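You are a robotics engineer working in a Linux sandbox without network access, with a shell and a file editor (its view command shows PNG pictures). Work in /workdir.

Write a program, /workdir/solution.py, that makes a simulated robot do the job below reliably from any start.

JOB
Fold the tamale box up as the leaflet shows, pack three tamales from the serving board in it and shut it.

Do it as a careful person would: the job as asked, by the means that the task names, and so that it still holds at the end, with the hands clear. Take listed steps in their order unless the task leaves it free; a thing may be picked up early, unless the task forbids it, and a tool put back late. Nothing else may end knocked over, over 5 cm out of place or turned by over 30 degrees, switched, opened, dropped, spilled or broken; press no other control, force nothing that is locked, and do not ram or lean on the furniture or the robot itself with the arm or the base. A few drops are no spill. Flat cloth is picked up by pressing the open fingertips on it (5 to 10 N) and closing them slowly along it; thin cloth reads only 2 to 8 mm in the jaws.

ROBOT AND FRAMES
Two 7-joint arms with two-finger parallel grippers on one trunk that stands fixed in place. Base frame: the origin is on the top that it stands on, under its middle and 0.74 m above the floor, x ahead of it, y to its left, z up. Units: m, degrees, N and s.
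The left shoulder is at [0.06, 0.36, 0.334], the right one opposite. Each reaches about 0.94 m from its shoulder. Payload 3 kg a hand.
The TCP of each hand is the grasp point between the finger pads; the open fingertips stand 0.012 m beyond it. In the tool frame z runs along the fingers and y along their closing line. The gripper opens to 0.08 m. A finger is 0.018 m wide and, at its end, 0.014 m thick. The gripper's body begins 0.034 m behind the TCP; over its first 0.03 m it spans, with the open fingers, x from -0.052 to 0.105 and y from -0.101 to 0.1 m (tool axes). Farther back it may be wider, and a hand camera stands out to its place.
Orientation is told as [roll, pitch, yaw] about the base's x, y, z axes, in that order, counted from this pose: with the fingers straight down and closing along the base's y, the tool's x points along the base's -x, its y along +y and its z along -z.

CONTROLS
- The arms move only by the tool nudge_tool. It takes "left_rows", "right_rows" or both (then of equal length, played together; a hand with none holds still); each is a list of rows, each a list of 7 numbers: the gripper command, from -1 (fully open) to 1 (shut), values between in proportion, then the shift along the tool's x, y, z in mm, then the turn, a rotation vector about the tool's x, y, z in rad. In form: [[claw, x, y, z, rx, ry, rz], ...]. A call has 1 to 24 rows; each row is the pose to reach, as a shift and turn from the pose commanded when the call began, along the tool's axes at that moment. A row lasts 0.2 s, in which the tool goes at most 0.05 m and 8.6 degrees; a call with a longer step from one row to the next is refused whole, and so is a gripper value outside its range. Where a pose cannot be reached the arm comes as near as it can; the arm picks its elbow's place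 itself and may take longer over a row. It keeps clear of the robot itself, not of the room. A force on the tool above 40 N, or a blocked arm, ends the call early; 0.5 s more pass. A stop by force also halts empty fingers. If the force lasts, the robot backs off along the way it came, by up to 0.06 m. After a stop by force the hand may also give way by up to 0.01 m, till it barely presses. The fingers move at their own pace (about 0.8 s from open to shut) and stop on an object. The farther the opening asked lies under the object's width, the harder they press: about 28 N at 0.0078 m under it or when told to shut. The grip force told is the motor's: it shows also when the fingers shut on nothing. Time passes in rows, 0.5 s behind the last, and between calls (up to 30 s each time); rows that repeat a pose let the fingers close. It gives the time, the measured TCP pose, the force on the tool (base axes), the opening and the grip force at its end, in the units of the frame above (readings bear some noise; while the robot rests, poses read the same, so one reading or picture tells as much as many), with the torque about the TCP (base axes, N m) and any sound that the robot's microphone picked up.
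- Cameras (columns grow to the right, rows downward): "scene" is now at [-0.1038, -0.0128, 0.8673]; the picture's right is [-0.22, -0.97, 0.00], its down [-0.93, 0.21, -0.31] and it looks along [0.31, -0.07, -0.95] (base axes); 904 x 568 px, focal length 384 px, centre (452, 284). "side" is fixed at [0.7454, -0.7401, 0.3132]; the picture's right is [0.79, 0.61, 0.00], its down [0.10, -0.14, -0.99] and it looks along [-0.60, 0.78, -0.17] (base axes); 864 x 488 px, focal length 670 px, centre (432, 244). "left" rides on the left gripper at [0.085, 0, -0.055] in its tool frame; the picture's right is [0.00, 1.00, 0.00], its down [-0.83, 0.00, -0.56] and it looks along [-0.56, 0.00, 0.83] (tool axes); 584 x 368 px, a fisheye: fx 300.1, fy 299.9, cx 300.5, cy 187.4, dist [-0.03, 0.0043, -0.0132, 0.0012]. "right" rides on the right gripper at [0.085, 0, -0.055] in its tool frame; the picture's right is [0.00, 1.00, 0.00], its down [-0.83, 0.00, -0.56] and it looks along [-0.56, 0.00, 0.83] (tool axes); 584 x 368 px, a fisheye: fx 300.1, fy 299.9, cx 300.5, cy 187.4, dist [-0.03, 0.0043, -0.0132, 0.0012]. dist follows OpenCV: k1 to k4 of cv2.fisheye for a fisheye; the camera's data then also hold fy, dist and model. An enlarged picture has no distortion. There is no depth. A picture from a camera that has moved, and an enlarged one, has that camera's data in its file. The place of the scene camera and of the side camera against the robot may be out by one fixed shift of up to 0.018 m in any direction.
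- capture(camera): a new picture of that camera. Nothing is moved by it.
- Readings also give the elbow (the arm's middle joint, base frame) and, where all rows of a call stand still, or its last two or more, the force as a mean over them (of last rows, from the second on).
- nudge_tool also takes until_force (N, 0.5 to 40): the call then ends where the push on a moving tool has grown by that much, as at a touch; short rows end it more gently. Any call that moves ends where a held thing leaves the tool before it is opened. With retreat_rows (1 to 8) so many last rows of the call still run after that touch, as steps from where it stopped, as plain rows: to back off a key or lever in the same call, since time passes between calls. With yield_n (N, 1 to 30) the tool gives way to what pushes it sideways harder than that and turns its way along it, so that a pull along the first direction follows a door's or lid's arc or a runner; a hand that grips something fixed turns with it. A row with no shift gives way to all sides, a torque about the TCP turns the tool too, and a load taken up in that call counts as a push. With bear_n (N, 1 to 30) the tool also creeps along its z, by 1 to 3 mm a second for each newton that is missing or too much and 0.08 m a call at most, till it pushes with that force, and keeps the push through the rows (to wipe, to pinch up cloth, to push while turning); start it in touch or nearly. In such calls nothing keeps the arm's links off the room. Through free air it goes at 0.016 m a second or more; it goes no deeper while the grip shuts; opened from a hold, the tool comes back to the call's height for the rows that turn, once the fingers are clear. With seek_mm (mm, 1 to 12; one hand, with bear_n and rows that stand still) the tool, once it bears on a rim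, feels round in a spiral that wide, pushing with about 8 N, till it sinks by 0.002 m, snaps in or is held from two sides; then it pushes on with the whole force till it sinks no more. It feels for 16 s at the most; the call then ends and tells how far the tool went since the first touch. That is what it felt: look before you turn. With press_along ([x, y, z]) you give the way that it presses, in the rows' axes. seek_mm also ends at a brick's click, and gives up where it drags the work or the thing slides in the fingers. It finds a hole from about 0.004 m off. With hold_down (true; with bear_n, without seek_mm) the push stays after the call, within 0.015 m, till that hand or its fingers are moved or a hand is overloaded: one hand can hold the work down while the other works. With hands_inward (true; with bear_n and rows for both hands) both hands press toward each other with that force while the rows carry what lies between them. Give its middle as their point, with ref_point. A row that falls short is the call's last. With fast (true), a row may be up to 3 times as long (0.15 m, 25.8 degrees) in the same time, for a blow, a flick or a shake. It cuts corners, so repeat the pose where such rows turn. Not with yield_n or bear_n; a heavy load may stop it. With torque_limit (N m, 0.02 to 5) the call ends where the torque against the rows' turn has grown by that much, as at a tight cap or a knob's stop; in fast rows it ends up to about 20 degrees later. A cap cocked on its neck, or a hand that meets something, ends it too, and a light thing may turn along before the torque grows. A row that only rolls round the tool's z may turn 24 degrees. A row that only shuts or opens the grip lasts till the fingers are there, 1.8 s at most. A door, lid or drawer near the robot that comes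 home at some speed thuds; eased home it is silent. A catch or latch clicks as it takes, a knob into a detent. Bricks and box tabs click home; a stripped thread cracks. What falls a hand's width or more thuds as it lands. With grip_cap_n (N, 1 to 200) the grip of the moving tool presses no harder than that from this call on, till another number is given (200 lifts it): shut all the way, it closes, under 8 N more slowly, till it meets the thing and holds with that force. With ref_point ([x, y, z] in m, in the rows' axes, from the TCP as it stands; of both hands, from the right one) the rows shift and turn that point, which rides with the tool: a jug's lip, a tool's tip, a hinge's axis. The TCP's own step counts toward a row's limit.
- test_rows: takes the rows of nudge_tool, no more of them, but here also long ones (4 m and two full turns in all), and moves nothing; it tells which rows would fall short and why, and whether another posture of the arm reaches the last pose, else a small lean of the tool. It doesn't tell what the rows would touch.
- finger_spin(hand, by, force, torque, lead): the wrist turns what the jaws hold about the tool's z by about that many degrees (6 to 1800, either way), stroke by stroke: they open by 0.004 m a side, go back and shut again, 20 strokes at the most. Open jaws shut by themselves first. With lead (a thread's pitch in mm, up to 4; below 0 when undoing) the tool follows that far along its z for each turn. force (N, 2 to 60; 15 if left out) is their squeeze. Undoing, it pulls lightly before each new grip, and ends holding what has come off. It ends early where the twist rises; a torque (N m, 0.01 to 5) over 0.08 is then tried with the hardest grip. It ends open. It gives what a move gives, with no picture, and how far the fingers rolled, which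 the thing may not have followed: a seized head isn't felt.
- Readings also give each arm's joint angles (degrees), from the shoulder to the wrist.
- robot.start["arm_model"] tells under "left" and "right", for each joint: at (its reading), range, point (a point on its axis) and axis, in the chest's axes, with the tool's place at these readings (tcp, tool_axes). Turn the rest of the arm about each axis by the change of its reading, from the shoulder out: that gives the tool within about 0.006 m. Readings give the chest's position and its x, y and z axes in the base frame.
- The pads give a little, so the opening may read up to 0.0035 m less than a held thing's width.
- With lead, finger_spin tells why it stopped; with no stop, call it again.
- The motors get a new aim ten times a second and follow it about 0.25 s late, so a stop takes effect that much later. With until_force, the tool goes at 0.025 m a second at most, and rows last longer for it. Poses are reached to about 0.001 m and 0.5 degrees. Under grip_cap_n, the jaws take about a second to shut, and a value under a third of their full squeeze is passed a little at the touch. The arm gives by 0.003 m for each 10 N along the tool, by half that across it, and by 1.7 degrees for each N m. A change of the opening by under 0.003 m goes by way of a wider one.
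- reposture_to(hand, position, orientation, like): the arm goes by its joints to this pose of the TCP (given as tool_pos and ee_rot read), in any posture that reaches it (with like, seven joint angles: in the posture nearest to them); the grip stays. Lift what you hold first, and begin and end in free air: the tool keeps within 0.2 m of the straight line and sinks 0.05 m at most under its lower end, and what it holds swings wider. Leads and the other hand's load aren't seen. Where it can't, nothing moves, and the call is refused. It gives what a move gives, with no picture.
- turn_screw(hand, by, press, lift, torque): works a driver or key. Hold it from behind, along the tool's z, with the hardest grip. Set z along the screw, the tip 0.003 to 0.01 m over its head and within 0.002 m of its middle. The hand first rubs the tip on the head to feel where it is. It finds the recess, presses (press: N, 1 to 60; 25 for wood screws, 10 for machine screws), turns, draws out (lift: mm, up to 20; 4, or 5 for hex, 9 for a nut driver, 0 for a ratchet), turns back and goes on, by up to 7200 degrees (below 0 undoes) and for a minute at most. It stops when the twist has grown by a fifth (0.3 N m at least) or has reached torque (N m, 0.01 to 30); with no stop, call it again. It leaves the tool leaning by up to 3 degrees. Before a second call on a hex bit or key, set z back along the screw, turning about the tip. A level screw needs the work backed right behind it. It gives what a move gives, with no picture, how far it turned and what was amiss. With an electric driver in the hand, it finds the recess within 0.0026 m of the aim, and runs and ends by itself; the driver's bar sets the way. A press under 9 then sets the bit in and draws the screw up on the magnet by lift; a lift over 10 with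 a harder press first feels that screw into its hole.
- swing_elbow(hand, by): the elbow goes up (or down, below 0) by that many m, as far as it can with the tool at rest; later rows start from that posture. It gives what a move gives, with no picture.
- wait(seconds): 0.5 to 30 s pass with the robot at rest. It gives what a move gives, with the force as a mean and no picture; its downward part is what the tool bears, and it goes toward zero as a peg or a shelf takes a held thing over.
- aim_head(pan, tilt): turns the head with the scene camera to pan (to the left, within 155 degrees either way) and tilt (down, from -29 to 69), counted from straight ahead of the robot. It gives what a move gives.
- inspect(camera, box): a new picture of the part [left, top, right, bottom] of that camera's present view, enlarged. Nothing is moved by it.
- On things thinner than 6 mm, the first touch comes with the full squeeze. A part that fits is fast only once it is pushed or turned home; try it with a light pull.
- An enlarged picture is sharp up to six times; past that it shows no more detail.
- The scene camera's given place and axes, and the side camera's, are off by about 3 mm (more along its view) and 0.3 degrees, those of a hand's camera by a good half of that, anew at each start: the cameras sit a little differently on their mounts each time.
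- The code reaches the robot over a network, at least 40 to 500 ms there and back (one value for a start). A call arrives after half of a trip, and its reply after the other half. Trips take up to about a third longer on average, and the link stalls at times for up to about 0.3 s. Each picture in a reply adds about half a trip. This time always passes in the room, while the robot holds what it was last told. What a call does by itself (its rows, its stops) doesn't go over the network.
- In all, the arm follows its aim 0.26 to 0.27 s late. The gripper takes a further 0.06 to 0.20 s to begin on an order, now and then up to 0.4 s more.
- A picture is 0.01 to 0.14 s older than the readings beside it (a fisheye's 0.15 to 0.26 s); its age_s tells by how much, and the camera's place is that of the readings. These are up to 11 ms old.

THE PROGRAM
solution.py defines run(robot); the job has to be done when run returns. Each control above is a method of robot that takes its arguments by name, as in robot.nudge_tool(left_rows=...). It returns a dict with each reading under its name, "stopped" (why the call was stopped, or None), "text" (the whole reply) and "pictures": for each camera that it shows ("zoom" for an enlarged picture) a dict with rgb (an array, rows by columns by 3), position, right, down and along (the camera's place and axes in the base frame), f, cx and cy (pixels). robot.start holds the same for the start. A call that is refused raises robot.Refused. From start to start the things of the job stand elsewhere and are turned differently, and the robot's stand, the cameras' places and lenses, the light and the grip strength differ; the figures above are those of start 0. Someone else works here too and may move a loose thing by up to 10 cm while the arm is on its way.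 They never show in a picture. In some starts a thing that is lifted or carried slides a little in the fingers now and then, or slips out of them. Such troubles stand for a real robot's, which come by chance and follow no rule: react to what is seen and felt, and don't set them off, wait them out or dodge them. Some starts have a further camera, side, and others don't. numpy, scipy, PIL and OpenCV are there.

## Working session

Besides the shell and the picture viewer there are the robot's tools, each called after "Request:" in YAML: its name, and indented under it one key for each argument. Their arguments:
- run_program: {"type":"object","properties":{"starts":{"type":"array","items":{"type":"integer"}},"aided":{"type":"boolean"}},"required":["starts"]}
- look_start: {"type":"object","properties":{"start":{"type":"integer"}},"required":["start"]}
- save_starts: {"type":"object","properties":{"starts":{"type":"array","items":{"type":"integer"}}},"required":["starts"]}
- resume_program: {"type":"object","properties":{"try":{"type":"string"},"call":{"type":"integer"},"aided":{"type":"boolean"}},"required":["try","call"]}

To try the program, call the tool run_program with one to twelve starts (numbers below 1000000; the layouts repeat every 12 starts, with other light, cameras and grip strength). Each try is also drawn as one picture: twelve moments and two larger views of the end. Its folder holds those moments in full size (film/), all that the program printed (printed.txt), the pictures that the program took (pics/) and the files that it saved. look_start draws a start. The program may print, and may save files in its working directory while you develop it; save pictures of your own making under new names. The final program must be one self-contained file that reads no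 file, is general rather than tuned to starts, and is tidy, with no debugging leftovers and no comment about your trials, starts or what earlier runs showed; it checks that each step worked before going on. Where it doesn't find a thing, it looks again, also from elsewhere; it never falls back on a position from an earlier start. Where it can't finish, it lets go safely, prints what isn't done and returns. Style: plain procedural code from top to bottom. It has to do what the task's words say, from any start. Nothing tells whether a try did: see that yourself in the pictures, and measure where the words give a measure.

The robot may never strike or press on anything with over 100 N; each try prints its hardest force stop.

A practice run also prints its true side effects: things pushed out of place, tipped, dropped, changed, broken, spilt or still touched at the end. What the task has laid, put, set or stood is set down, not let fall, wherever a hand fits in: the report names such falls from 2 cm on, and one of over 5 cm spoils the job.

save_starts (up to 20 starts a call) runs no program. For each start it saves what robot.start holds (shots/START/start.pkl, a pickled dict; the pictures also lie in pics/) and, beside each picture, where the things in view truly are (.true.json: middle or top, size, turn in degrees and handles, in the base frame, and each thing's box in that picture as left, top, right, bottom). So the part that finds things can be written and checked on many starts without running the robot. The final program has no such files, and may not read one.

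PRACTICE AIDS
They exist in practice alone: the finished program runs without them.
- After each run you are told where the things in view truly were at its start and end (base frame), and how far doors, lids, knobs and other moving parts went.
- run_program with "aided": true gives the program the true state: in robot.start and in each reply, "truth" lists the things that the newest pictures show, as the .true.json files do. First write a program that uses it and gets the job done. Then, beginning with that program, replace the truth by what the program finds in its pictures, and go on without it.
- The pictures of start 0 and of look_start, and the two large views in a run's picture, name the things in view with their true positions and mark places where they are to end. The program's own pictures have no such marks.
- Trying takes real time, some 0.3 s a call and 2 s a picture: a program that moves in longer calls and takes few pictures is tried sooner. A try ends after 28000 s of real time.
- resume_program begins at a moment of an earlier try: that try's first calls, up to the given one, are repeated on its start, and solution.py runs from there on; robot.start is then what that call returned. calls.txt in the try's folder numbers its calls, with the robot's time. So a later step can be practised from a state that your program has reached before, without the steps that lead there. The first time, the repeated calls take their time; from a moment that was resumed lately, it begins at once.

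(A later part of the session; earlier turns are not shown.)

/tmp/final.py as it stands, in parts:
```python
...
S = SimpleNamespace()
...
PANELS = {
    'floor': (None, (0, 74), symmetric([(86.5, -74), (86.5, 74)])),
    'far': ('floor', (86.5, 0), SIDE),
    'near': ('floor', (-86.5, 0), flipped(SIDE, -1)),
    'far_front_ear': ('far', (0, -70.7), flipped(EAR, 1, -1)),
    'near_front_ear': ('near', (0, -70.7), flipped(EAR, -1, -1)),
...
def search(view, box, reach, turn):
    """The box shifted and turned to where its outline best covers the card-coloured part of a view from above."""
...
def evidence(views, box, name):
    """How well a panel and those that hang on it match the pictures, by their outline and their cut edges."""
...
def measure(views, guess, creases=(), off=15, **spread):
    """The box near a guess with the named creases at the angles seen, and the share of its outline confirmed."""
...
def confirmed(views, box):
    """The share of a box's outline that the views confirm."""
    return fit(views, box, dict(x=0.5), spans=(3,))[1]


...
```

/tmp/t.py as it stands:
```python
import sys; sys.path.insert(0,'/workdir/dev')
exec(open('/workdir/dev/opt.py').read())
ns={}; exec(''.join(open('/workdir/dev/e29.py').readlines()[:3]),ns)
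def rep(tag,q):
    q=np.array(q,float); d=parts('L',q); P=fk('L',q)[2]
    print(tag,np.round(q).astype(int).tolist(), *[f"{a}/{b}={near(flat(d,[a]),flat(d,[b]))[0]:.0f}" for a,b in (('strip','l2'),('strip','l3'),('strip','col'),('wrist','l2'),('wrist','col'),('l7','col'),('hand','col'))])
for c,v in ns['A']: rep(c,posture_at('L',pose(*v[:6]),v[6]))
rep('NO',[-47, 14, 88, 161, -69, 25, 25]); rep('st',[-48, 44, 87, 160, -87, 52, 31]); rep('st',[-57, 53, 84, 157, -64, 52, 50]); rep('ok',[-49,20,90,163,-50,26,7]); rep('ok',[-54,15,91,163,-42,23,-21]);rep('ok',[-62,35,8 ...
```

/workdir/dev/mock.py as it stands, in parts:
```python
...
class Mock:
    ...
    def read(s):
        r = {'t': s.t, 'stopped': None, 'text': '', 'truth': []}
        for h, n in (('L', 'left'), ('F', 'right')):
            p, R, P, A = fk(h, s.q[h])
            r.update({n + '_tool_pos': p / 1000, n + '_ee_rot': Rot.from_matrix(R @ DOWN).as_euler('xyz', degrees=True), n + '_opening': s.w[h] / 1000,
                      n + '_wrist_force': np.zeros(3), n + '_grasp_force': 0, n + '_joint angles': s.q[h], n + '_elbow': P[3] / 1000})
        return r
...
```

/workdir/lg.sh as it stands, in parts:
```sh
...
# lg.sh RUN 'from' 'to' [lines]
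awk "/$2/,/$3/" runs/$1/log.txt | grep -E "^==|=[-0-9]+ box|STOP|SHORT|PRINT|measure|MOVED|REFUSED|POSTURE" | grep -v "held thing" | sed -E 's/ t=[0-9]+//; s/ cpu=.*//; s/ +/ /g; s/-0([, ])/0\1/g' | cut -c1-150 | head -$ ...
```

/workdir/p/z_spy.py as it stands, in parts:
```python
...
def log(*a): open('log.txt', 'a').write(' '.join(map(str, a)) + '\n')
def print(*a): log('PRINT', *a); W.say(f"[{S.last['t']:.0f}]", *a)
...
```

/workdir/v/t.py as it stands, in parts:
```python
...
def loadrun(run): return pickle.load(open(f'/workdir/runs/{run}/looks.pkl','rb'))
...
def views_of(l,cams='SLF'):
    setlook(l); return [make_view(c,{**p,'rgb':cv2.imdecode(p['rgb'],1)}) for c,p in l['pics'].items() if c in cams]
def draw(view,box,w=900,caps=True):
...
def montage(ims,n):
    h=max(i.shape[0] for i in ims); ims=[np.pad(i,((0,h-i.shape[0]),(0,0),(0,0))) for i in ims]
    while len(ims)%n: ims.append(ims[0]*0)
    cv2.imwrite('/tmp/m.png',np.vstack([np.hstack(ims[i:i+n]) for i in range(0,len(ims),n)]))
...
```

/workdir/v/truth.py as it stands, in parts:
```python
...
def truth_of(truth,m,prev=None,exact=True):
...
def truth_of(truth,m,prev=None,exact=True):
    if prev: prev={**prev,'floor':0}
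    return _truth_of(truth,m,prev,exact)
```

```bash
cd /workdir && for r in runs/088_* runs/09[0-2]_*; do [ -f $r/log.txt ] || continue; echo "## $r"; awk '/== fold the far wing/,/== (pack|raise|fold the flap)/' $r/log.txt | grep -E "raise_panel|skim_table|bear" | cut -c1-110 | sed -n '3,12p' | awk '{ $1=""; $2=""; print }' | cut -c1-70 | head -7 | tr '\n' ';' | sed 's/w=0.[0-9] |//g; s/  */ /g'; echo; done 2>/dev/null | head -60; grep -h Trying runs/093_*/printed.txt
```

```text
## runs/088_start47
 L=140,202,2 f=-0,1,2 box=176,-22,-3; F=-51,200,5 f=-0,-3,16 box=176,-22,-3; F=-51,200,5 f=0,-5,21 box=176,-22,-3; L=135,203,3 f=10,1,-0 box=175,-21,-3; L=134,203,3 f=12,1,1 box=174,-21,-3; L=133,203,3 f=13,1,0 box=173,-21,-3; L=108,202,39 f=7,3,6 Fw=62 box=172,-21,-3;
## runs/088_start71
 L=140,202,2 f=-0,1,3 box=176,-26,-3; F=-50,200,5 f=1,-3,19 box=176,-26,-3; F=-50,200,5 f=2,-4,22 box=176,-26,-3; L=134,203,3 f=10,1,-0 box=175,-25,-3; L=133,203,3 f=11,1,0 box=174,-25,-3; L=132,203,3 f=13,1,0 box=173,-25,-3; L=109,202,39 f=5,1,5 Fw=63 box=172,-25,-3;
## runs/088_start72
 L=140,202,2 f=-0,1,4 box=176,-25,-2; F=-51,200,5 f=-0,-3,18 box=176,-25,-2; F=-51,200,5 f=0,-4,24 box=176,-25,-2; L=136,203,3 f=9,1,0 box=176,-25,-2; L=134,203,4 f=13,1,0 Fw=2 box=174,-24,-2; L=104,202,38 f=0,-0,1 Fw=9 box=172,-24,-2; L=138,201,26 f=0,1,-1 box=172,-24,-2;
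## runs/088_start73
 L=140,202,2 f=-0,0,1 box=176,-23,-3; F=-50,201,5 f=1,-1,16 box=176,-23,-3; F=-50,201,5 f=-1,-2,23 box=176,-23,-3; L=135,202,3 f=10,2,-1 box=175,-23,-3; L=134,202,2 f=12,1,0 box=175,-23,-3; L=133,203,3 f=13,0,-0 box=175,-22,-3; L=107,202,40 f=6,5,8 Fw=64 box=173,-22,-3;
## runs/088_start75
 L=140,202,3 f=0,-0,0 box=177,-23,-3; F=-50,200,5 f=2,-0,16 box=177,-23,-3; F=-50,200,5 f=2,-5,24 box=177,-23,-3; L=134,202,4 f=9,1,-0 box=176,-22,-3; L=133,202,4 f=11,1,0 box=175,-22,-3; L=132,202,4 f=12,2,0 box=174,-22,-3; L=131,202,4 f=14,1,-0 box=174,-22,-3;
## runs/088_start76
 L=140,202,2 f=-0,1,1 box=177,-24,-3; F=-51,200,5 f=0,-3,19 box=177,-24,-3; F=-51,200,5 f=0,-7,22 box=177,-24,-3; L=133,203,4 f=8,1,-0 box=176,-23,-3; L=132,202,3 f=11,1,0 box=174,-23,-3; L=131,202,3 f=13,2,-0 box=173,-23,-3; L=109,202,39 f=6,3,7 Fw=63 box=172,-23,-3;
## runs/088_start78
 L=140,201,2 f=-1,-0,4 box=178,-23,-3; F=-50,200,5 f=1,-4,19 box=178,-22,-3; F=-50,200,5 f=2,-4,22 box=178,-22,-3; L=133,203,3 f=8,1,0 box=177,-22,-3; L=132,202,3 f=11,2,0 box=175,-22,-3; L=131,202,3 f=13,1,0 Fw=2 box=174,-22,-3; L=109,202,39 f=6,0,7 Fw=62 box=173,-22,-3;
## runs/088_start79
 L=140,202,2 f=-1,1,4 box=176,-23,-3; F=-50,200,5 f=1,-3,16 box=176,-23,-3; F=-50,200,5 f=2,-4,21 box=176,-23,-3; L=134,202,2 f=9,1,-0 box=175,-23,-3; L=132,203,3 f=11,0,0 box=174,-22,-3; L=132,202,3 f=12,1,-0 box=172,-22,-3; L=131,202,3 f=14,2,-0 box=172,-22,-3;
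## runs/088_start80
 L=140,202,2 f=-1,2,7 box=178,-20,-3; F=-49,199,5 f=3,-3,16 box=178,-20,-3; F=-49,199,5 f=2,-5,21 box=178,-20,-3; L=134,202,2 f=8,2,0 box=177,-20,-3; L=132,202,3 f=11,1,-1 Fw=4 box=175,-19,-3; L=131,202,3 f=13,2,-0 box=173,-19,-3; L=109,202,39 f=6,-0,6 Fw=63 box=172,-19,-3;
## runs/088_start81
 L=139,203,2 f=-1,1,3 box=178,-25,-3; F=-50,200,5 f=2,-3,16 box=178,-25,-3; F=-50,200,5 f=1,-6,25 box=178,-25,-3; L=134,203,3 f=10,1,0 box=176,-24,-3; L=133,203,4 f=12,2,-0 box=175,-24,-3; L=133,203,3 f=13,2,0 box=174,-24,-3; L=109,201,39 f=5,4,6 Fw=61 box=171,-24,-3;
## runs/088_start82
 L=140,202,2 f=0,0,1 box=177,-24,-3; F=-51,200,5 f=0,-3,18 box=177,-24,-3; F=-51,200,5 f=1,-4,20 box=177,-24,-3; L=133,203,3 f=9,1,-0 box=176,-24,-3; L=132,203,2 f=11,2,0 box=175,-24,-3; L=131,202,3 f=11,0,0 box=173,-24,-3; L=130,203,3 f=14,0,0 box=173,-23,-3;
## runs/088_start86
 L=140,202,2 f=-0,0,-0 box=176,-23,-3; F=-50,200,5 f=2,-4,19 box=176,-23,-3; F=-50,200,5 f=2,-4,22 box=176,-23,-3; L=133,202,2 f=8,1,0 box=174,-22,-3; L=132,202,3 f=11,1,-0 box=173,-22,-3; L=131,203,3 f=13,1,1 box=171,-22,-3; L=108,202,40 f=8,5,7 Fw=64 box=171,-22,-3;
## runs/090_start80

## runs/091_start80
 L=140,202,2 f=-1,1,4 box=177,-23,-3; F=-50,199,5 f=2,-3,16 box=177,-23,-3; F=-50,199,5 f=3,-7,22 box=177,-23,-3; L=133,203,2 f=7,1,-0 box=175,-22,-3; L=131,202,4 f=11,2,-1 box=173,-22,-3; L=131,202,3 f=12,-0,0 box=172,-22,-3; L=130,203,3 f=14,0,-1 box=171,-21,-3;
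## runs/091_start82
 L=139,202,2 f=-0,1,3 box=176,-18,-3; F=-50,200,5 f=1,-4,18 box=176,-18,-3; F=-50,200,5 f=1,-5,21 box=176,-18,-3; L=133,202,3 f=8,1,0 box=175,-18,-3; L=132,203,3 f=12,1,0 box=174,-17,-3; L=131,203,3 f=13,1,0 box=173,-17,-3; L=108,202,40 f=6,2,5 Fw=64 box=172,-17,-3;
## runs/092_start80
 L=140,202,2 f=0,1,2 box=176,-24,-3; F=-50,201,5 f=1,1,12 box=176,-24,-3; F=-50,201,5 f=3,-5,24 box=176,-24,-3; L=134,202,3 f=7,1,-1 box=175,-24,-3; L=131,202,3 f=11,0,-0 box=174,-24,-3; L=131,202,3 f=13,2,-0 box=172,-24,-3; L=109,201,39 f=7,2,7 Fw=62 box=171,-24,-3;
## runs/092_start82
 L=140,202,2 f=-1,-1,3 box=175,-23,-3; F=-51,200,5 f=1,-2,16 box=175,-23,-3; F=-51,200,5 f=2,-3,22 box=175,-23,-3; L=134,202,3 f=8,1,0 box=175,-23,-3; L=132,203,3 f=11,1,-0 box=174,-22,-3; L=131,203,3 f=13,1,-0 Fw=4 box=173,-22,-3; L=108,202,39 f=6,0,5 Fw=64 box=171,-22,-3;
Trying to pack three tamales: the tamale is not between the fingers.
Trying to raise the front: the card is not bent far enough.
Trying to raise the front: the card is not bent far enough.
Trying to raise the front: the card is not bent far enough.
Trying to raise the front: the card is not bent far enough.
Trying to raise the front: the card is not bent far enough.
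Trying to pack three tamales: the tamale is not between the fingers.
Trying to pack three tamales: a finger met something beside the tamale.
Trying to raise the back wall: the box slipped out of the fingers.
Trying to raise the back wall: the box has slid to the tips of the fingers.
Trying to fold the near wing: the card is not bent far enough.
Trying to pack three tamales: the tamale is not between the fingers.
```

```bash
cd /workdir && ls runs/100_start134 | head -20; sed -n 1,3p runs/100_start134/calls.txt | cut -c1-400; cat p/z_spy.py
```

```text
calls.txt
film
film.png
log.txt
looks.pkl
pics
printed.txt
solution.py
states.pkl
1 1.2 s nudge_tool
2 4.4 s nudge_tool
3 4.7 s capture


# ================================================================ PRACTICE WRAPPER (not part of the final program)
import pickle, sys, time, copy, traceback
exec(open('/workdir/v/truth.py').read())
W = SimpleNamespace(truth={}, T=None, looks=[], states=[], seen={}, say=print, step='survey', notes=[])
RESUME = None
def log(*a): open('log.txt', 'a').write(' '.join(map(str, a)) + '\n')
def print(*a): log('PRINT', *a); W.say(f"[{S.last['t']:.0f}]", *a)
class Spy:
    def __init__(s, robot): s.r = robot; s.Refused = robot.Refused; s.start = {'arm_model': pickle.load(open('/workdir/shots/0/start.pkl', 'rb'))['arm_model'], **robot.start}; s.note(robot.start)
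    def note(s, r):
        tr = r.get('truth')
        if not tr: return
        W.fresh = {t['name'] for t in tr}
        for t in tr: W.truth[t['name']] = t
        W.tam = [t for t in tr if t['name'] == 'tamale']
    def __getattr__(s, name):
        def call(**kw):
            try: r = getattr(s.r, name)(**kw)
            except s.Refused as e: log('   REFUSED', name, str(e)[:120]); raise
            s.note(r)
            if r.get('stopped') and 'as much as was asked' not in r['stopped']: log('   STOP', r['stopped'][8:110])
            for k in r:
                if 'out of reach' in k: log('   SHORT', k[:5], str(r[k])[:120])
            if r.get('heard'): log('   HEARD', r['heard'][:60])
            return r
        return call
def true_box(exact=False):
    return truth_of([t for t in W.truth.values() if not exact or t['name'] in W.fresh or t['name'] == 'tamale box'], S.mirror, truth_of(W.truth.values(), S.mirror, exact=False), exact) if 'tamale box' in W.truth else None
def short(k): return k.replace('near', 'N').replace('far', 'F').replace('_front_ear', 'fe').replace('_back_ear', 'be').replace('_wing', 'w')
def state():
    T = true_box()
    if not T: return ''
    out = [f'{short(k)}={T[k]:.0f}' for k in PANELS if abs(T[k]) > 1.5 and (abs(T[k] - W.seen.get(k, 0)) > 1.5)]
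    W.seen.update({k: T[k] for k in PANELS if abs(T[k] - W.seen.get(k, 0)) > 1.5})
    for k in ('box leaflet', 'serving board'):
        if k in W.truth:
            c = 1000 * np.array(W.truth[k]['centre'])
            if np.abs(c - W.seen.setdefault(k, c)).max() > 1.5: out.append(f'MOVED {k} {r1(c - W.seen[k])}'); W.seen[k] = c
    for t in getattr(W, 'tam', []):
        c = 1000 * np.array(t['centre']) * [1, S.mirror, 1]; old = W.seen.setdefault('tams', [])
        if c[2] < 30 and c[1] < -125 and not any(np.abs(c - o).max() < 3 for o in old): old.append(c); out.append('TAM ' + i3(c))
    return ' '.join(out) + f" box={T['x']:.0f},{T['y']:.0f},{T['yaw']:.0f}" + (f" up={T['up']:.0f}" if T['up'] > 2 else '') + (f" tilt={T['tilt']}" if T['tilt'] else '')
def caller():
    f = sys._getframe(2)
    while f.f_code.co_name in ('move_one', 'grip', 'move', 'go', 'aside', 'lift', 'carry', 'spied_move', 'spied_go'): f = f.f_back
    return f'{f.f_code.co_name}:{f.f_lineno}'
def i3(v): return ','.join(f'{x:.0f}' for x in v)
_move, _go, _make_view, _locate, _has_moved, _measure, _find_tamales, _find_leaflet, _achieve, _run, _calibrate = move, go, make_view, locate, has_moved, measure, find_tamales, find_leaflet, achieve, run, calibrate
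def spied_move(**kw):
    tag = caller()
    try: _move(**kw)
    finally: log(f"{tag} t={S.last['t']:.0f}", *[f"{h}={i3(tip(measured(h)))} f={i3(force(h))} w={opening(h):.1f}" for h in 'LF' if kw.get(h)], '|', state())
def spied_go(hand, goal, elbow):
    tag = caller(); like = joints_for(hand, goal, elbow)
    try: _go(hand, goal, elbow)
    finally:
        q = np.array(reading(hand, 'joint angles'))
        log(f"{tag} t={S.last['t']:.0f} go {hand}", f'POSTURE {i3(like)} is {i3(q)}' if np.abs(q - like).max() > 15 else '', '|', state())
move, go = spied_move, spied_go
def make_view(camera, data):
    W.looks.append(dict(tag=W.step, pics={camera: {**data, 'rgb': cv2.imencode('.png', data['rgb'])[1]}}, truth=list(W.truth.values()), tam=getattr(W, 'tam', []), m=S.mirror, box=dict(S.box), seats=copy.deepcopy(S.seats), t=S.last['t'], hold=copy.copy(S.hold),
                        q={h: np.array(reading(h, 'joint angles')) for h in 'LF'}, tool={h: measured(h) for h in 'LF'}, w={h: opening(h) for h in 'LF'}))
    return _make_view(camera, data)
def versus(box, creases=()):
    T = true_box(True)
    if not T: return 'at ' + r1([box[k] for k in POSE]) + ' ' + ' '.join(f'{short(k)}={box[k]:.0f}' for k in creases)
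    if box['floor']:
        R, t = frames(box); c = R[0] @ [0, 0, 1.5] + t[0]
        return f"tipped={-box['floor']:.0f}({T['tilt']}) back={box['back']:.0f} err " + r1([c[0] - T['x'], c[1] - T['y'], box['yaw'] - T['yaw'], c[2] - 1.5 - T['up']]) + ' ' + ' '.join(f'{short(k)}={box[k]:.0f}({T[k]:.0f})' for k in creases)
    return 'err ' + r1([box[k] - T[k] for k in POSE[:5 if S.hold else 3]]) + ' ' + ' '.join(f'{short(k)}={box[k]:.0f}({T[k]:.0f})' for k in creases)
def measure(views, guess, creases=(), off=15, **spread):
    t = time.process_time(); box, share = _measure(views, guess, creases, off, **spread)
    log(f"   measure #{len(W.looks) - 1} {''.join(v.camera for v in views)} share={share:.2f}", versus(box, creases), f'cpu={time.process_time() - t:.1f}'); return box, share
def calibrate(views):
    ok = _calibrate(views); log('   calibrate', ok, versus(S.box), r1(S.seats['S'])); return ok
def has_moved(hand):
    r = _has_moved(hand)
    if r: print('(moved)', W.step)
    return r
def find_leaflet(views):
    r = _find_leaflet(views); log('   leaflet', r and r1(r)); return r
def find_tamales(view, *a):
    r = _find_tamales(view, *a); log(f'   tamales #{len(W.looks) - 1}', *map(i3, r), '| true', *[i3([1000 * t['centre'][0], 1000 * S.mirror * t['centre'][1], (S.mirror * t['yaw'] + 90) % 180 - 90, 1000 * t['centre'][2]]) for t in getattr(W, 'tam', [])]); return r
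_fit_tamale = fit_tamale
def fit_tamale(*a):
    r = _fit_tamale(*a); log('   fit', r1(r[0]), round(r[1], 3)); return r
def achieve(what, step, least):
    W.step = what; log('==', what, f"t={S.last['t']}")
    W.states.append((what, S.last['t'], copy.deepcopy({k: v for k, v in vars(S).items() if k not in ('robot', 'last')}))); W.states[-1][2]['scene'] = SimpleNamespace(**{**vars(S.scene), 'light': 0, 'red': 0, 'tint': 0, 'data': {**S.scene.data, 'rgb': np.zeros((*S.scene.data['rgb'].shape[:2], 0))}})
    _achieve(what, step, least)
def run(robot):
    global survey
    if RESUME:
        what, t, saved = [s for s in pickle.load(open(f'/workdir/runs/{RESUME[0]}/states.pkl', 'rb')) if s[0] == RESUME[1]][0]
        del STEPS[:[s[0] for s in STEPS].index(what)]
        if len(RESUME) > 2: del STEPS[RESUME[2]:]
        def survey(): vars(S).update(saved)
    try: _run(Spy(robot))
    except Exception: log(traceback.format_exc()); W.say(traceback.format_exc()[-700:])
    finally:
        pickle.dump(W.looks, open('looks.pkl', 'wb')); pickle.dump(W.states, open('states.pkl', 'wb'))
        W.seen = {}; log('END', state())
```

```bash
cd /workdir && python3 - <<'E'
import re,glob
for r in sorted(glob.glob('runs/08[78]_*')+glob.glob('runs/09[4-9]_*')+glob.glob('runs/100_*')):
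    try: L=open(r+'/log.txt').read().split('\n')
    except: continue
    step='';out=[]
    for i,l in enumerate(L):
        if l.startswith('=='): step=l[3:].split(' t=')[0]
        if l.startswith('skim_table') and step!='crease the front': sk=l
        m=re.match(r'raise_panel:\d+ t=\d+ ([LF])=(-?\d+),(-?\d+),(\d+) f=(\S+) w=\S+ \| (.*)',l)
        if m and 33<int(m[4])<52 and not L[i-1].startswith('raise_panel:0') and re.search(r'[LF]=-?\d+,-?\d+,[0-6] ',L[i-1]+L[i-2]) and abs(int(m[2]))<125 and abs(int(m[2]))>95:
            a=re.search(r'\b(F|N|Fw|Nw)=(\d+)',m[6]); s=re.search(r'f=\S+,(\S+) w',sk)[1]
            out.append(f"{''.join(w[:2] for w in step.split()[-2:])}:sk{s} f={m[5]} a={a[2] if a else 0}")
    print(r[5:],' | '.join(out))
E
```

```text
087_start47 fawa:sk1 f=10,5,12 a=63 | newa:sk3 f=-6,-1,5 a=64 | newi:sk3 f=-0,1,0 a=2 | fawi:sk3 f=6,1,7 a=62
087_start53 fawa:sk-0 f=7,5,7 a=63 | newa:sk7 f=-5,-1,3 a=66 | newi:sk1 f=1,-0,0 a=2 | fawi:sk4 f=7,-3,6 a=64
087_start59 fawa:sk4 f=9,2,10 a=64 | newa:sk0 f=-5,-0,5 a=65 | newi:sk2 f=-3,-0,-2 a=2 | fawi:sk2 f=6,0,5 a=66
087_start65 fawa:sk3 f=9,3,10 a=63 | newa:sk10 f=-8,-2,8 a=63 | newi:sk3 f=0,-0,-0 a=19 | fawi:sk3 f=6,1,7 a=62
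087_start71 fawa:sk3 f=8,3,10 a=62 | newa:sk6 f=-5,-1,2 a=66 | newi:sk3 f=-3,-0,-2 a=63 | fawi:sk2 f=6,3,6 a=63
087_start74 fawa:sk2 f=8,2,11 a=63 | newa:sk6 f=-4,1,3 a=65 | newi:sk-0 f=-0,-0,-1 a=19 | fawi:sk5 f=6,-0,6 a=63
088_start47 fawa:sk2 f=9,6,11 a=63 | newa:sk3 f=-4,-1,4 a=66 | newi:sk3 f=-3,1,-1 a=2 | fawi:sk2 f=7,3,6 a=62
088_start71 fawa:sk2 f=10,5,11 a=61 | newa:sk7 f=-8,-1,7 a=64 | newi:sk1 f=-3,-1,-1 a=2 | fawi:sk3 f=5,1,5 a=63
088_start72 fawa:sk13 f=7,3,9 a=60 | newa:sk9 f=-5,-0,4 a=66 | newi:sk3 f=1,-0,-0 a=19 | fawi:sk4 f=0,-0,1 a=9
088_start73 fawa:sk23 f=10,7,14 a=61 | newa:sk0 f=-7,-1,8 a=64 | newi:sk3 f=1,0,1 a=2 | fawi:sk1 f=6,5,8 a=64
088_start75 fawa:sk-2 f=9,4,11 a=62 | newa:sk3 f=-4,1,2 a=67 | newi:sk3 f=-2,2,-2 a=2 | fawi:sk0 f=7,2,6 a=64
088_start76 fawa:sk2 f=7,2,7 a=62 | newa:sk7 f=-8,-1,8 a=64 | newi:sk2 f=-1,1,0 a=2 | fawi:sk1 f=6,3,7 a=63
088_start78 fawa:sk0 f=10,4,10 a=61 | newa:sk3 f=-5,-0,3 a=65 | newi:sk2 f=-3,-1,-2 a=64 | fawi:sk4 f=6,0,7 a=62
088_start79 fawa:sk4 f=9,2,10 a=62 | newa:sk-0 f=-5,-0,5 a=65 | newi:sk2 f=-3,-0,-0 a=2 | fawi:sk4 f=7,1,6 a=63
088_start80 fawa:sk3 f=8,4,10 a=62 | newa:sk10 f=-7,1,6 a=65 | newi:sk3 f=-3,0,-2 a=2 | fawi:sk7 f=6,-0,6 a=63
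088_start81 fawa:sk4 f=10,5,12 a=62 | newa:sk2 f=-6,0,5 a=66 | newi:sk5 f=-3,1,-1 a=2 | fawi:sk3 f=5,4,6 a=61
088_start82 fawa:sk7 f=9,4,10 a=61 | newa:sk7 f=-5,-0,4 a=65 | newi:sk3 f=-3,2,-1 a=2 | fawi:sk1 f=6,1,5 a=62
088_start86 fawa:sk0 f=9,3,11 a=62 | newa:sk3 f=-7,0,6 a=66 | newi:sk3 f=-0,1,0 a=2 | fawi:sk-0 f=8,5,7 a=64
094_start106 fawa:sk0 f=7,3,8 a=62 | newa:sk1 f=-5,2,4 a=66
094_start122 fawa:sk-0 f=7,2,10 a=63 | newa:sk3 f=-15,-5,19 a=58
095_start106 fawa:sk0 f=9,5,11 a=63 | newa:sk4 f=-7,-0,5 a=63
095_start122 fawa:sk0 f=7,3,10 a=64 | newa:sk8 f=-5,0,3 a=65
097_start106 fawa:sk2 f=7,1,8 a=62 | newa:sk7 f=-6,-1,7 a=64
097_start122 fawa:sk0 f=7,0,8 a=63 | newa:sk3 f=-5,1,3 a=64
098_start106 fawa:sk0 f=9,5,11 a=62 | newa:sk9 f=-7,-2,8 a=64
098_start122 fawa:sk7 f=9,2,10 a=62 | newa:sk6 f=-7,-2,8 a=65
099_start106 fawa:sk2 f=8,5,10 a=61 | newa:sk7 f=-4,2,3 a=66
099_start122 fawa:sk26 f=8,4,10 a=62 | newa:sk6 f=-6,1,6 a=64 | newi:sk6 f=-3,-2,-1 a=2 | fawi:sk9 f=8,1,8 a=62
100_start106 fawa:sk0 f=10,6,11 a=62 | newa:sk7 f=-9,-1,7 a=63 | newi:sk1 f=1,-0,-0 a=24 | fawi:sk0 f=-0,0,0 a=8 | fawi:sk1 f=3,0,-1 a=78
100_start131 fawa:sk6 f=11,6,14 a=61 | newa:sk2 f=-6,-0,6 a=64 | newi:sk-0 f=0,-0,-0 a=22 | fawi:sk1 f=7,3,6 a=63
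100_start134 fawa:sk2 f=9,4,11 a=61 | newa:sk6 f=-8,-4,8 a=63 | newi:sk6 f=0,-0,0 a=24 | fawi:sk1 f=-1,-1,0 a=0 | fawi:sk-0 f=0,-0,0 a=9
100_start137 fawa:sk4 f=10,4,11 a=62 | newa:sk-1 f=-5,1,5 a=64 | newi:sk2 f=0,0,0 a=23 | fawi:sk-0 f=6,1,4 a=63
```

```bash
cd /workdir && awk '/== crease the front/,/== roll the front/' runs/100_start106/log.txt | sed -E 's/ t=[0-9]+//; s/ cpu=.*//; s/ +/ /g; s/-0([, ])/0\1/g' | cut -c1-140 | head -110
```

```text
== crease the front.7
skim_table:882 F=-14,-210,12 f=0,0,0 w=0.1 | box=227,132,16
skim_table:883 F=-15,-210,3 f=0,0,1 w=0.1 | box=227,132,16
skim_table:885 F=-15,-210,0 f=0,-1,3 w=0.1 | box=227,132,16
crease_front:1280 F=-15,-197,1 f=-2,-6,1 w=0.1 | box=227,133,16
crease_front:1291 F=-16,-182,45 f=-2,-5,0 w=0.1 | front=9 rim=19 inner=14 box=227,133,16
crease_front:1292 F=-15,-144,56 f=1,-3,1 w=0.1 | rim=74 box=227,133,16
crease_front:1293 F=-15,-210,60 f=0,-1,-1 w=0.1 | rim=36 box=227,133,16
 measure #36 SLF share=0.59 err [0.6 -0.9 0.1 -0.0 0.0] rim=16(36)
PRINT Trying to crease the front: the card is not bent far enough.
withdraw:1103 F=-15,-210,60 f=0,0,0 w=11.8 | box=227,133,16
withdraw:1104 F=-16,-210,121 f=0,0,0 w=11.8 | box=227,133,16
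let_go:1142 go F | box=227,133,16
let_go:1146 L=87,49,22 f=2,3,10 w=2.5 | box=206,130,8
release:1009 L=97,49,21 f=0,0,0 w=60.2 | F=65 box=202,130,8
release:1011 L=97,-40,86 f=1,-1,0 w=60.2 | box=202,130,8
release:1012 go L | box=202,130,8
 measure #37 S share=0.95 err [0.6 -1.3 0.2] F=65(65) rim=36(35)
pinch:957 L=140,41,270 f=0,0,0 w=71.9 | box=202,130,8
pinch:958 go L | box=202,130,8
 measure #39 SL share=0.65 err [1.1 -1.4 0.3] 
 measure #39 SL share=0.65 err [1.1 -1.4 0.3] 
pinch:960 L=89,48,21 f=0,-1,0 w=71.9 | box=202,130,8
pinch:962 L=85,48,21 f=0,0,0 w=23.5 | box=192,128,9
pinch:963 L=84,48,23 f=0,0,0 w=4.3 | F=92 box=200,130,9
hold_for_front:1256 L=87,48,24 f=0,0,0 w=2.4 | F=89 box=227,134,16
bear:877 L=87,48,22 f=0,2,20 w=2.4 | box=227,134,16
bear:877 L=87,48,22 f=0,1,11 w=2.4 | box=227,134,16
bear:877 L=87,48,22 f=-1,2,20 w=2.4 | box=227,134,16
hold_for_front:1259 F=4,-378,190 f=0,0,0 w=0.1 | box=227,134,16
hold_for_front:1260 go F | box=227,134,16
skim_table:882 F=-15,-210,12 f=0,0,1 w=0.1 | box=227,134,16
skim_table:883 F=-15,-210,3 f=0,0,0 w=0.1 | box=227,134,16
skim_table:885 F=-15,-210,0 f=-1,-1,3 w=0.1 | box=227,134,16
crease_front:1280 F=-15,-196,1 f=-1,-5,3 w=0.1 | box=227,134,16
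crease_front:1291 F=-15,-182,45 f=0,0,0 w=0.1 | box=227,134,16
crease_front:1292 F=-15,-145,55 f=-1,0,-1 w=0.1 | box=227,133,16
crease_front:1293 F=-15,-210,60 f=0,-1,0 w=0.1 | box=227,133,16
 measure #42 SLF share=0.54 err [0.5 -0.9 -0.0 -0.0 0.0] rim=35(36)
== raise the front.7
raise_front:1299 F=-15,-151,15 f=-1,1,0 w=65.4 | box=227,133,16
raise_front:1300 F=-15,-127,39 f=-1,-1,0 w=2.3 | front=8 rim=71 inner=11 box=227,133,16
raise_front:1303 F=-16,-76,91 f=-1,-3,-1 w=2.3 | N=67 Ffe=89 Nfe=86 front=82 rim=14 inner=-7 back=2 box=226,133,16 up=3 tilt=2
raise_front:1304 F=-14,-174,50 f=0,1,0 w=0.0 | Ffe=86 Nfe=63 front=37 rim=36 box=227,133,16
 measure #45 SLF share=0.37 err [1.6 -1.3 0.2 -0.0 -0.0] N=64(67) front=-1(37)
PRINT Trying to raise the front: the card is not bent far enough.
withdraw:1103 F=-14,-174,50 f=0,0,0 w=12.3 | box=227,133,16
withdraw:1104 F=-14,-175,110 f=0,0,0 w=12.3 | box=227,133,16
withdraw:1107 F=-15,-175,118 f=0,-1,1 w=12.3 | box=227,133,16
let_go:1142 go F | box=227,133,16
let_go:1146 L=88,48,21 f=1,2,10 w=2.4 | box=206,132,8
release:1009 L=96,48,19 f=0,0,0 w=59.9 | F=65 Ffe=65 box=201,131,8
release:1011 L=95,-40,87 f=-1,-1,0 w=59.9 | box=201,131,8
release:1012 go L | box=201,131,8
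 measure #46 S share=0.82 err [0.4 -1.3 0.2] F=64(65) N=66(67) front=39(37)
pinch:957 L=141,40,270 f=0,0,0 w=71.8 | box=201,131,8
pinch:958 go L | box=201,131,8
 measure #48 SL share=0.63 err [1.0 -1.5 0.3] 
 measure #48 SL share=0.63 err [1.0 -1.5 0.3] 
pinch:960 L=90,48,21 f=0,0,-1 w=71.8 | box=201,131,8
pinch:962 L=86,49,21 f=0,0,0 w=23.9 | box=192,129,9
pinch:963 L=83,48,24 f=1,0,3 w=3.2 | F=92 Ffe=73 box=199,131,9
hold_for_front:1256 L=86,48,24 f=0,0,1 w=2.9 | F=89 front=10 box=226,133,16
bear:877 L=86,48,22 f=0,2,20 w=2.9 | box=226,133,16
bear:877 L=86,48,22 f=0,1,11 w=2.9 | box=226,133,16
bear:877 L=86,48,22 f=0,1,15 w=2.9 | box=226,133,16
hold_for_front:1259 F=4,-377,190 f=0,0,0 w=0.2 | box=226,133,16
hold_for_front:1260 go F | box=226,133,16
raise_front:1299 F=-14,-151,14 f=0,0,0 w=66.2 | box=226,133,16
raise_front:1300 F=-15,-127,39 f=0,1,0 w=2.9 | front=14 rim=65 inner=10 box=226,132,16
raise_front:1303 F=-15,-76,89 f=0,-3,-5 w=2.9 | Ffe=89 Nfe=86 front=82 rim=12 inner=-7 back=4 box=225,132,15 up=6 tilt=4
raise_front:1304 F=-16,-175,50 f=0,0,0 w=0.2 | Ffe=85 Nfe=63 front=36 rim=35 box=226,133,16
 measure #51 SLF share=0.37 err [1.5 -1.7 0.3 -0.0 0.0] N=64(66) front=38(36)
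== roll the front over.1
```

```bash
cd /workdir && cat v/t.py; ls v; cat mk.sh
```

```text
import pickle,sys,glob,time,collections
exec(''.join(open('/workdir/p/'+f).read() for f in ('a_motion.py','b_vision.py','c_track.py')))
exec(open('/workdir/v/truth.py').read())
S.robot=SimpleNamespace(start=pickle.load(open('/workdir/shots/0/start.pkl','rb')))
def loadrun(run): return pickle.load(open(f'/workdir/runs/{run}/looks.pkl','rb'))
def setlook(l):
    global measured,reading
    S.mirror=l['m']; S.M=np.diag([1.,l['m'],1])
    measured=lambda h:l['tool'][h]
    reading=lambda h,k:l['q'][h] if k=='joint angles' else l['w'][h]/1000
def views_of(l,cams='SLF'):
    setlook(l); return [make_view(c,{**p,'rgb':cv2.imdecode(p['rgb'],1)}) for c,p in l['pics'].items() if c in cams]
def draw(view,box,w=900,caps=True):
    im=np.ascontiguousarray(view.data['rgb'][...,::-1]); k=w/im.shape[1]
    if caps:
        h,ww=im.shape[:2]; d=view.data; u,v=np.meshgrid((np.arange(0,ww,4)-d['cx'])/d['f'],(np.arange(0,h,4)-d['cy'])/d['f']); r=np.hypot(u,v)+1e-9
        ray=unit((np.stack([u/r*np.sin(r),v/r*np.sin(r),np.cos(r)],2) if d.get('model') else np.stack([u,v,u*0+1],2))@view.axes.T)
        hid=cv2.resize(hidden(view,view.eye+ray*np.where(ray[...,2:]<-.05,view.eye[2]/-np.minimum(ray[...,2:],-.05),2000)).astype(np.uint8),(ww,h))>0
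        im[hid]=im[hid]*0.8+np.array([50,0,0])
    im=cv2.resize(im,None,fx=k,fy=k,interpolation=cv2.INTER_AREA)
    if box:
        keep,points,out=silhouette(view,frames(box),3); offset,clear,_=edge_offsets(view,points,out,2)
        for p,o,c in zip((pixels(view,points)+.5)*k-.5,offset,clear):
            if np.isfinite(c): cv2.circle(im,tuple(np.int32(p*16)),20,(0,255,0) if abs(o)<1.5 and c>.5 else (0,0,255),-1,cv2.LINE_AA,4)
    return im
def montage(ims,n):
    h=max(i.shape[0] for i in ims); ims=[np.pad(i,((0,h-i.shape[0]),(0,0),(0,0))) for i in ims]
    while len(ims)%n: ims.append(ims[0]*0)
    cv2.imwrite('/tmp/m.png',np.vstack([np.hstack(ims[i:i+n]) for i in range(0,len(ims),n)]))
def calib(L):
    S.seats={c:np.zeros(6) for c in 'SLF'}
    vs=[v for l in L[:4] for v in views_of(l)]; T=truth_of(L[0]['truth'],L[0]['m'],truth_of(L[2]['truth'],L[0]['m']))
    b=search(vs[0],{**dict.fromkeys((*POSE,*PANELS),0.),'x':200,'y':100},160,45)
    b=fit(vs[:1],b,dict(x=20,y=20,yaw=5))[0]
    bh=fit(vs[1:],b,dict(x=30,y=30,yaw=5),spans=(25,18,12,8,5,3))[0]
    S.seats['S'][:2]+=[bh['x']-b['x'],bh['y']-b['y']]; correct(vs[0])
    return vs,fit(vs,bh,dict(x=20,y=20,yaw=5),spans=(6,4,3,2,2,2),cameras='SLF')[0],T
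c1.py
ed.py
mk.py
mock2.py
o1.py
o2.py
t.py
t1.py
t2.py
t3.py
t4.py
t5.py
t6.py
t7.py
t8.py
t9.py
truth.py
vis.py
#!/bin/sh
# mk.sh final | dev | resume RUN STEP [count]
cd /workdir; cat p/[a-e]_*.py > /tmp/final.py
if [ "$1" = final ]; then cp /tmp/final.py solution.py; else cat /tmp/final.py p/z_spy.py > solution.py; fi
if [ "$1" = resume ]; then sed -i "s/^RESUME = None/RESUME = ('$2', '$3', ${4:-99})/" solution.py
python3 - "$2" "$3" <<'P'
import pickle,sys
t=[s for s in pickle.load(open(f'/workdir/runs/{sys.argv[1]}/states.pkl','rb')) if s[0]==sys.argv[2]][0][1]
L=[l.split() for l in open(f'/workdir/runs/{sys.argv[1]}/calls.txt')]
print('call',[l for l in L if float(l[1])<=t+0.051][-1],t)
P
fi
python3 -c "import ast;ast.parse(open('/workdir/solution.py').read())"; wc -l /tmp/final.py
```

```bash
cd /workdir && export OMP_NUM_THREADS=1 && cat > v/t10.py <<'E'
exec(open('/workdir/v/t.py').read())
L=loadrun('100_start106')
ims=[]
for n,least in ((36,dict(rim=24)),(45,dict(near=50,front=25))):
    S.seats=L[n]['seats']
    vs=[views_of(L[k])[0] for k in (n-2,n-1,n)]
    box=dict(L[n]['box'])
    print({k:round(v) for k,v in box.items() if abs(v)>.5})
    T=truth_of(L[n]['truth'],L[n]['m']); print('true',{k:round(v) for k,v in T.items() if k in box and abs(v)>.5})
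    ims+=[draw(v,box,620) for v in vs]
    c=list(least)[-1]
    for a in (0,10,16,25,35,45): print(c,a,[round(evidence([v],{**box,c:a},c),1) for v in vs],[round(confirmed([v],{**box,c:a}),2) for v in vs])
montage(ims,3)
E
python3 v/t10.py
```

```text
{'x': 227, 'y': 132, 'yaw': 16, 'far': 90, 'near': 74, 'far_front_ear': 67, 'near_front_ear': 63, 'far_back_ear': 90, 'near_back_ear': 89, 'rim': 34}
true {'x': 230, 'y': 128, 'yaw': 15, 'far': 90, 'near': 76, 'far_front_ear': 66, 'near_front_ear': 63, 'far_back_ear': 90, 'near_back_ear': 90, 'rim': 36, 'inner': 1, 'near_wing': 1}
rim 0 [np.float64(2.9), np.float64(0.0), np.float64(2.2)] [np.float64(0.64), np.float64(0.48), np.float64(0.49)]
rim 10 [np.float64(2.9), np.float64(0.0), np.float64(3.5)] [np.float64(0.65), np.float64(0.48), np.float64(0.51)]
rim 16 [np.float64(3.2), np.float64(0.0), np.float64(4.1)] [np.float64(0.65), np.float64(0.48), np.float64(0.54)]
rim 25 [np.float64(3.2), np.float64(0.0), np.float64(2.6)] [np.float64(0.68), np.float64(0.48), np.float64(0.55)]
rim 35 [np.float64(5.0), np.float64(0.0), np.float64(2.4)] [np.float64(0.74), np.float64(0.48), np.float64(0.67)]
rim 45 [np.float64(1.2), np.float64(0.0), np.float64(-3.4)] [np.float64(0.67), np.float64(0.48), np.float64(0.54)]
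{'x': 227, 'y': 132, 'yaw': 16, 'far': 90, 'near': 60, 'far_front_ear': 67, 'near_front_ear': 63, 'far_back_ear': 90, 'near_back_ear': 89, 'front': 35, 'rim': 35}
true {'x': 230, 'y': 128, 'yaw': 15, 'far': 90, 'near': 67, 'far_front_ear': 86, 'near_front_ear': 63, 'far_back_ear': 90, 'near_back_ear': 90, 'front': 37, 'rim': 36, 'inner': 2, 'near_wing': 1}
front 0 [np.float64(2.1), np.float64(2.1), np.float64(-3.4)] [np.float64(0.38), np.float64(0.5), np.float64(0.21)]
front 10 [np.float64(0.9), np.float64(0.9), np.float64(-3.8)] [np.float64(0.39), np.float64(0.48), np.float64(0.23)]
front 16 [np.float64(0.3), np.float64(0.6), np.float64(-2.2)] [np.float64(0.4), np.float64(0.48), np.float64(0.21)]
front 25 [np.float64(-0.3), np.float64(0.4), np.float64(-4.0)] [np.float64(0.41), np.float64(0.48), np.float64(0.22)]
front 35 [np.float64(-1.6), np.float64(0.2), np.float64(-7.7)] [np.float64(0.39), np.float64(0.48), np.float64(0.16)]
front 45 [np.float64(-3.4), np.float64(0.1), np.float64(-5.6)] [np.float64(0.34), np.float64(0.48), np.float64(0.16)]
```

View /tmp/m.png

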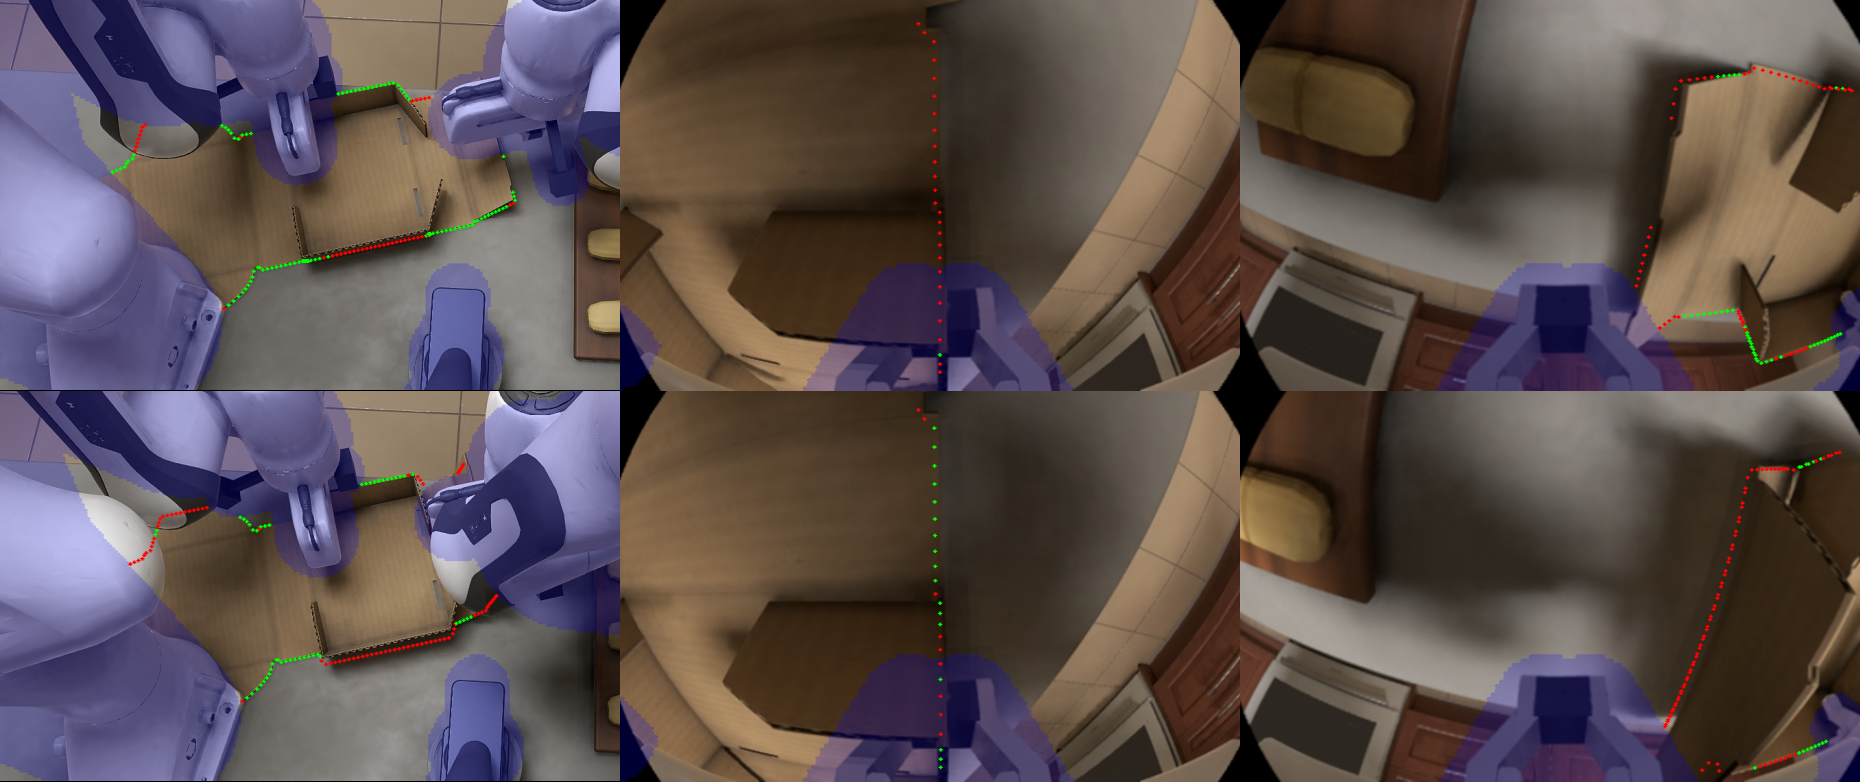

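```bash
cd /workdir && for r in runs/08[78]_* runs/09[4-9]_* runs/100_*; do [ -f $r/log.txt ] || continue; echo -n "${r:5} "; awk '/== crease the front/,/== roll the front/' $r/log.txt | grep "SLF" | sed -E 's/.*share=([0-9.]+) err \[[^]]*\]/\1/; s/ cpu=.*//' | tr '\n' '|'; echo; done
```

```text
087_start47 0.69 rim=36(35)|0.39 front=41(37)|
087_start53 0.81 rim=36(36)|0.54 front=25(24)|0.49 front=36(37)|
087_start59 0.64 rim=38(36)|0.37 front=40(39)|
087_start65 0.78 rim=36(35)|0.55 front=39(38)|
087_start71 0.61 rim=37(37)|0.36 front=41(40)|
087_start74 0.80 rim=34(35)|0.56 front=37(38)|
088_start47 0.65 rim=36(36)|0.38 front=42(38)|
088_start71 0.62 rim=37(36)|0.43 front=40(39)|
088_start72 0.76 rim=37(37)|0.53 front=39(40)|
088_start73 0.72 rim=37(37)|0.64 front=38(38)|
088_start75 0.79 rim=35(36)|0.48 front=40(36)|
088_start76 0.84 rim=36(36)|0.45 front=37(38)|
088_start78 0.80 rim=36(37)|0.50 front=38(38)|
088_start79 0.87 rim=34(35)|0.67 front=35(37)|
088_start80 0.87 rim=37(36)|0.59 front=40(38)|
088_start81 0.86 rim=36(35)|0.56 front=39(38)|
088_start82 0.58 rim=35(34)|0.31 front=38(37)|
088_start86 0.81 rim=36(36)|0.62 front=38(38)|
094_start106 0.58 rim=33(34)|0.35 front=-1(38)|0.34 front=38(38)|
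094_start122 0.87 rim=1(3)|0.84 rim=36(35)|0.52 front=37(36)|
095_start106 
095_start122 
097_start106 
097_start122 
098_start106 0.60 rim=37(36)|0.48 front=38(39)|
098_start122 0.69 rim=35(34)|0.60 front=39(37)|
099_start106 
099_start122 0.89 rim=35(35)|0.65 N=67(67) front=41(38)|
100_start106 0.59 rim=16(36)|0.54 rim=35(36)|0.37 N=64(67) front=-1(37)|0.37 N=64(66) front=38(36)|
100_start131 0.88 rim=37(37)|0.53 N=68(68) front=41(39)|
100_start134 0.92 rim=35(35)|0.70 N=66(67) front=40(37)|
100_start137 0.89 rim=34(35)|0.68 N=66(67) front=37(37)|
```

```bash
cd /workdir && export OMP_NUM_THREADS=1 && cat > v/t11.py <<'E'
exec(open('/workdir/v/t.py').read())
import re
for r in sorted(glob.glob('/workdir/runs/088_*')[:6]+glob.glob('/workdir/runs/09[489]_*')+glob.glob('/workdir/runs/100_*')):
    run=r.split('/')[-1]; L=loadrun(run); out=[]
    for l in open(r+'/log.txt'):
        m=re.match(r'   measure #(\d+) SLF',l)
        if not m: continue
        n=int(m[1]); 
        if L[n]['box']['up']>=20: continue
        cr={'fold the front ears in':('near','far_front_ear','near_front_ear'),'crease the front':('rim',),'raise the front':('near','front')}.get(L[n]['tag'])
        if not cr: continue
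        S.seats=L[n]['seats']; vs=[views_of(L[k])[0] for k in (n-2,n-1,n)]
        box={**dict.fromkeys(PANELS,0.),**L[n]['box']}
        if 'near' in cr and run<'099': box['near']=68 if len(cr)==3 else 60
        T=truth_of(L[n]['truth'],L[n]['m'])
        res=[measure(v,box,cr,4) for v in (vs,vs[::2])]
        out.append(' / '.join(f"{s:.2f} "+','.join(f"{b[c]-T[c]:.0f}" for c in cr) for b,s in res))
    print(run,' || '.join(out),flush=True)
E
python3 v/t11.py
```

```text
088_start47 0.68 0,3,-3 / 0.74 0,3,-3 || 0.65 1 / 0.71 1 || 0.47 -2,-1 / 0.47 -0,0
088_start75 0.73 0,2,-2 / 0.75 -3,7,1 || 0.79 -0 / 0.80 -1 || 0.51 -0,3 / 0.51 -1,4
088_start76 0.83 1,6,-2 / 0.84 -1,-0,-2 || 0.84 0 / 0.81 0 || 0.57 -0,-1 / 0.54 -1,-1
088_start79 0.88 -1,4,-2 / 0.86 -1,4,-2 || 0.87 -1 / 0.87 -1 || 0.68 1,-2 / 0.66 2,-2
088_start80 0.86 1,2,-4 / 0.85 1,2,-4 || 0.87 1 / 0.87 0 || 0.67 -0,1 / 0.61 -1,1
088_start82 0.62 0,2,-2 / 0.62 1,2,-2 || 0.58 1 / 0.61 0 || 0.36 0,1 / 0.33 -12,1
094_start106 0.63 -3,2,-1 / 0.58 2,3,-0 || 0.57 -1 / 0.53 -0 || 0.35 -17,-29 / 0.27 -17,0 || 0.36 -9,1 / 0.28 -9,1
094_start122 0.86 -2,2,2 / 0.86 -4,2,1 || 0.87 -2 / 0.85 -2 || 0.84 1 / 0.81 1 || 0.63 -0,1 / 0.57 -1,1
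098_start106 0.65 -1,5,-0 / 0.66 -1,5,-4 || 0.60 1 / 0.58 2 || 0.51 1,-0 / 0.45 1,0
098_start122 0.91 3,-1,-0 / 0.88 2,-1,-1 || 0.85 3,-1,-4 / 0.82 2,-1,-4 || 0.69 1 / 0.66 1 || 0.70 0,2 / 0.65 -0,2
099_start106 
099_start122 0.86 0,1,-2 / 0.82 -1,2,-2 || 0.89 1 / 0.86 1 || 0.65 0,3 / 0.61 0,3
100_start106 0.63 -3,2,0 / 0.61 -1,2,1 || 0.59 -20 / 0.60 -0 || 0.54 -1 / 0.54 0 || 0.37 -3,-38 / 0.32 -17,1 || 0.37 -2,2 / 0.34 -1,2
100_start131 0.88 -3,4,-0 / 0.88 -3,4,-0 || 0.88 0 / 0.87 0 || 0.53 -0,2 / 0.47 -0,2
100_start134 0.92 -2,4,-2 / 0.93 -2,3,-1 || 0.92 0 / 0.91 0 || 0.70 -0,3 / 0.65 -0,3
100_start137 0.85 1,2,-1 / 0.85 -0,1,-2 || 0.89 -1 / 0.89 -1 || 0.68 -1,-0 / 0.58 -1,-0
```

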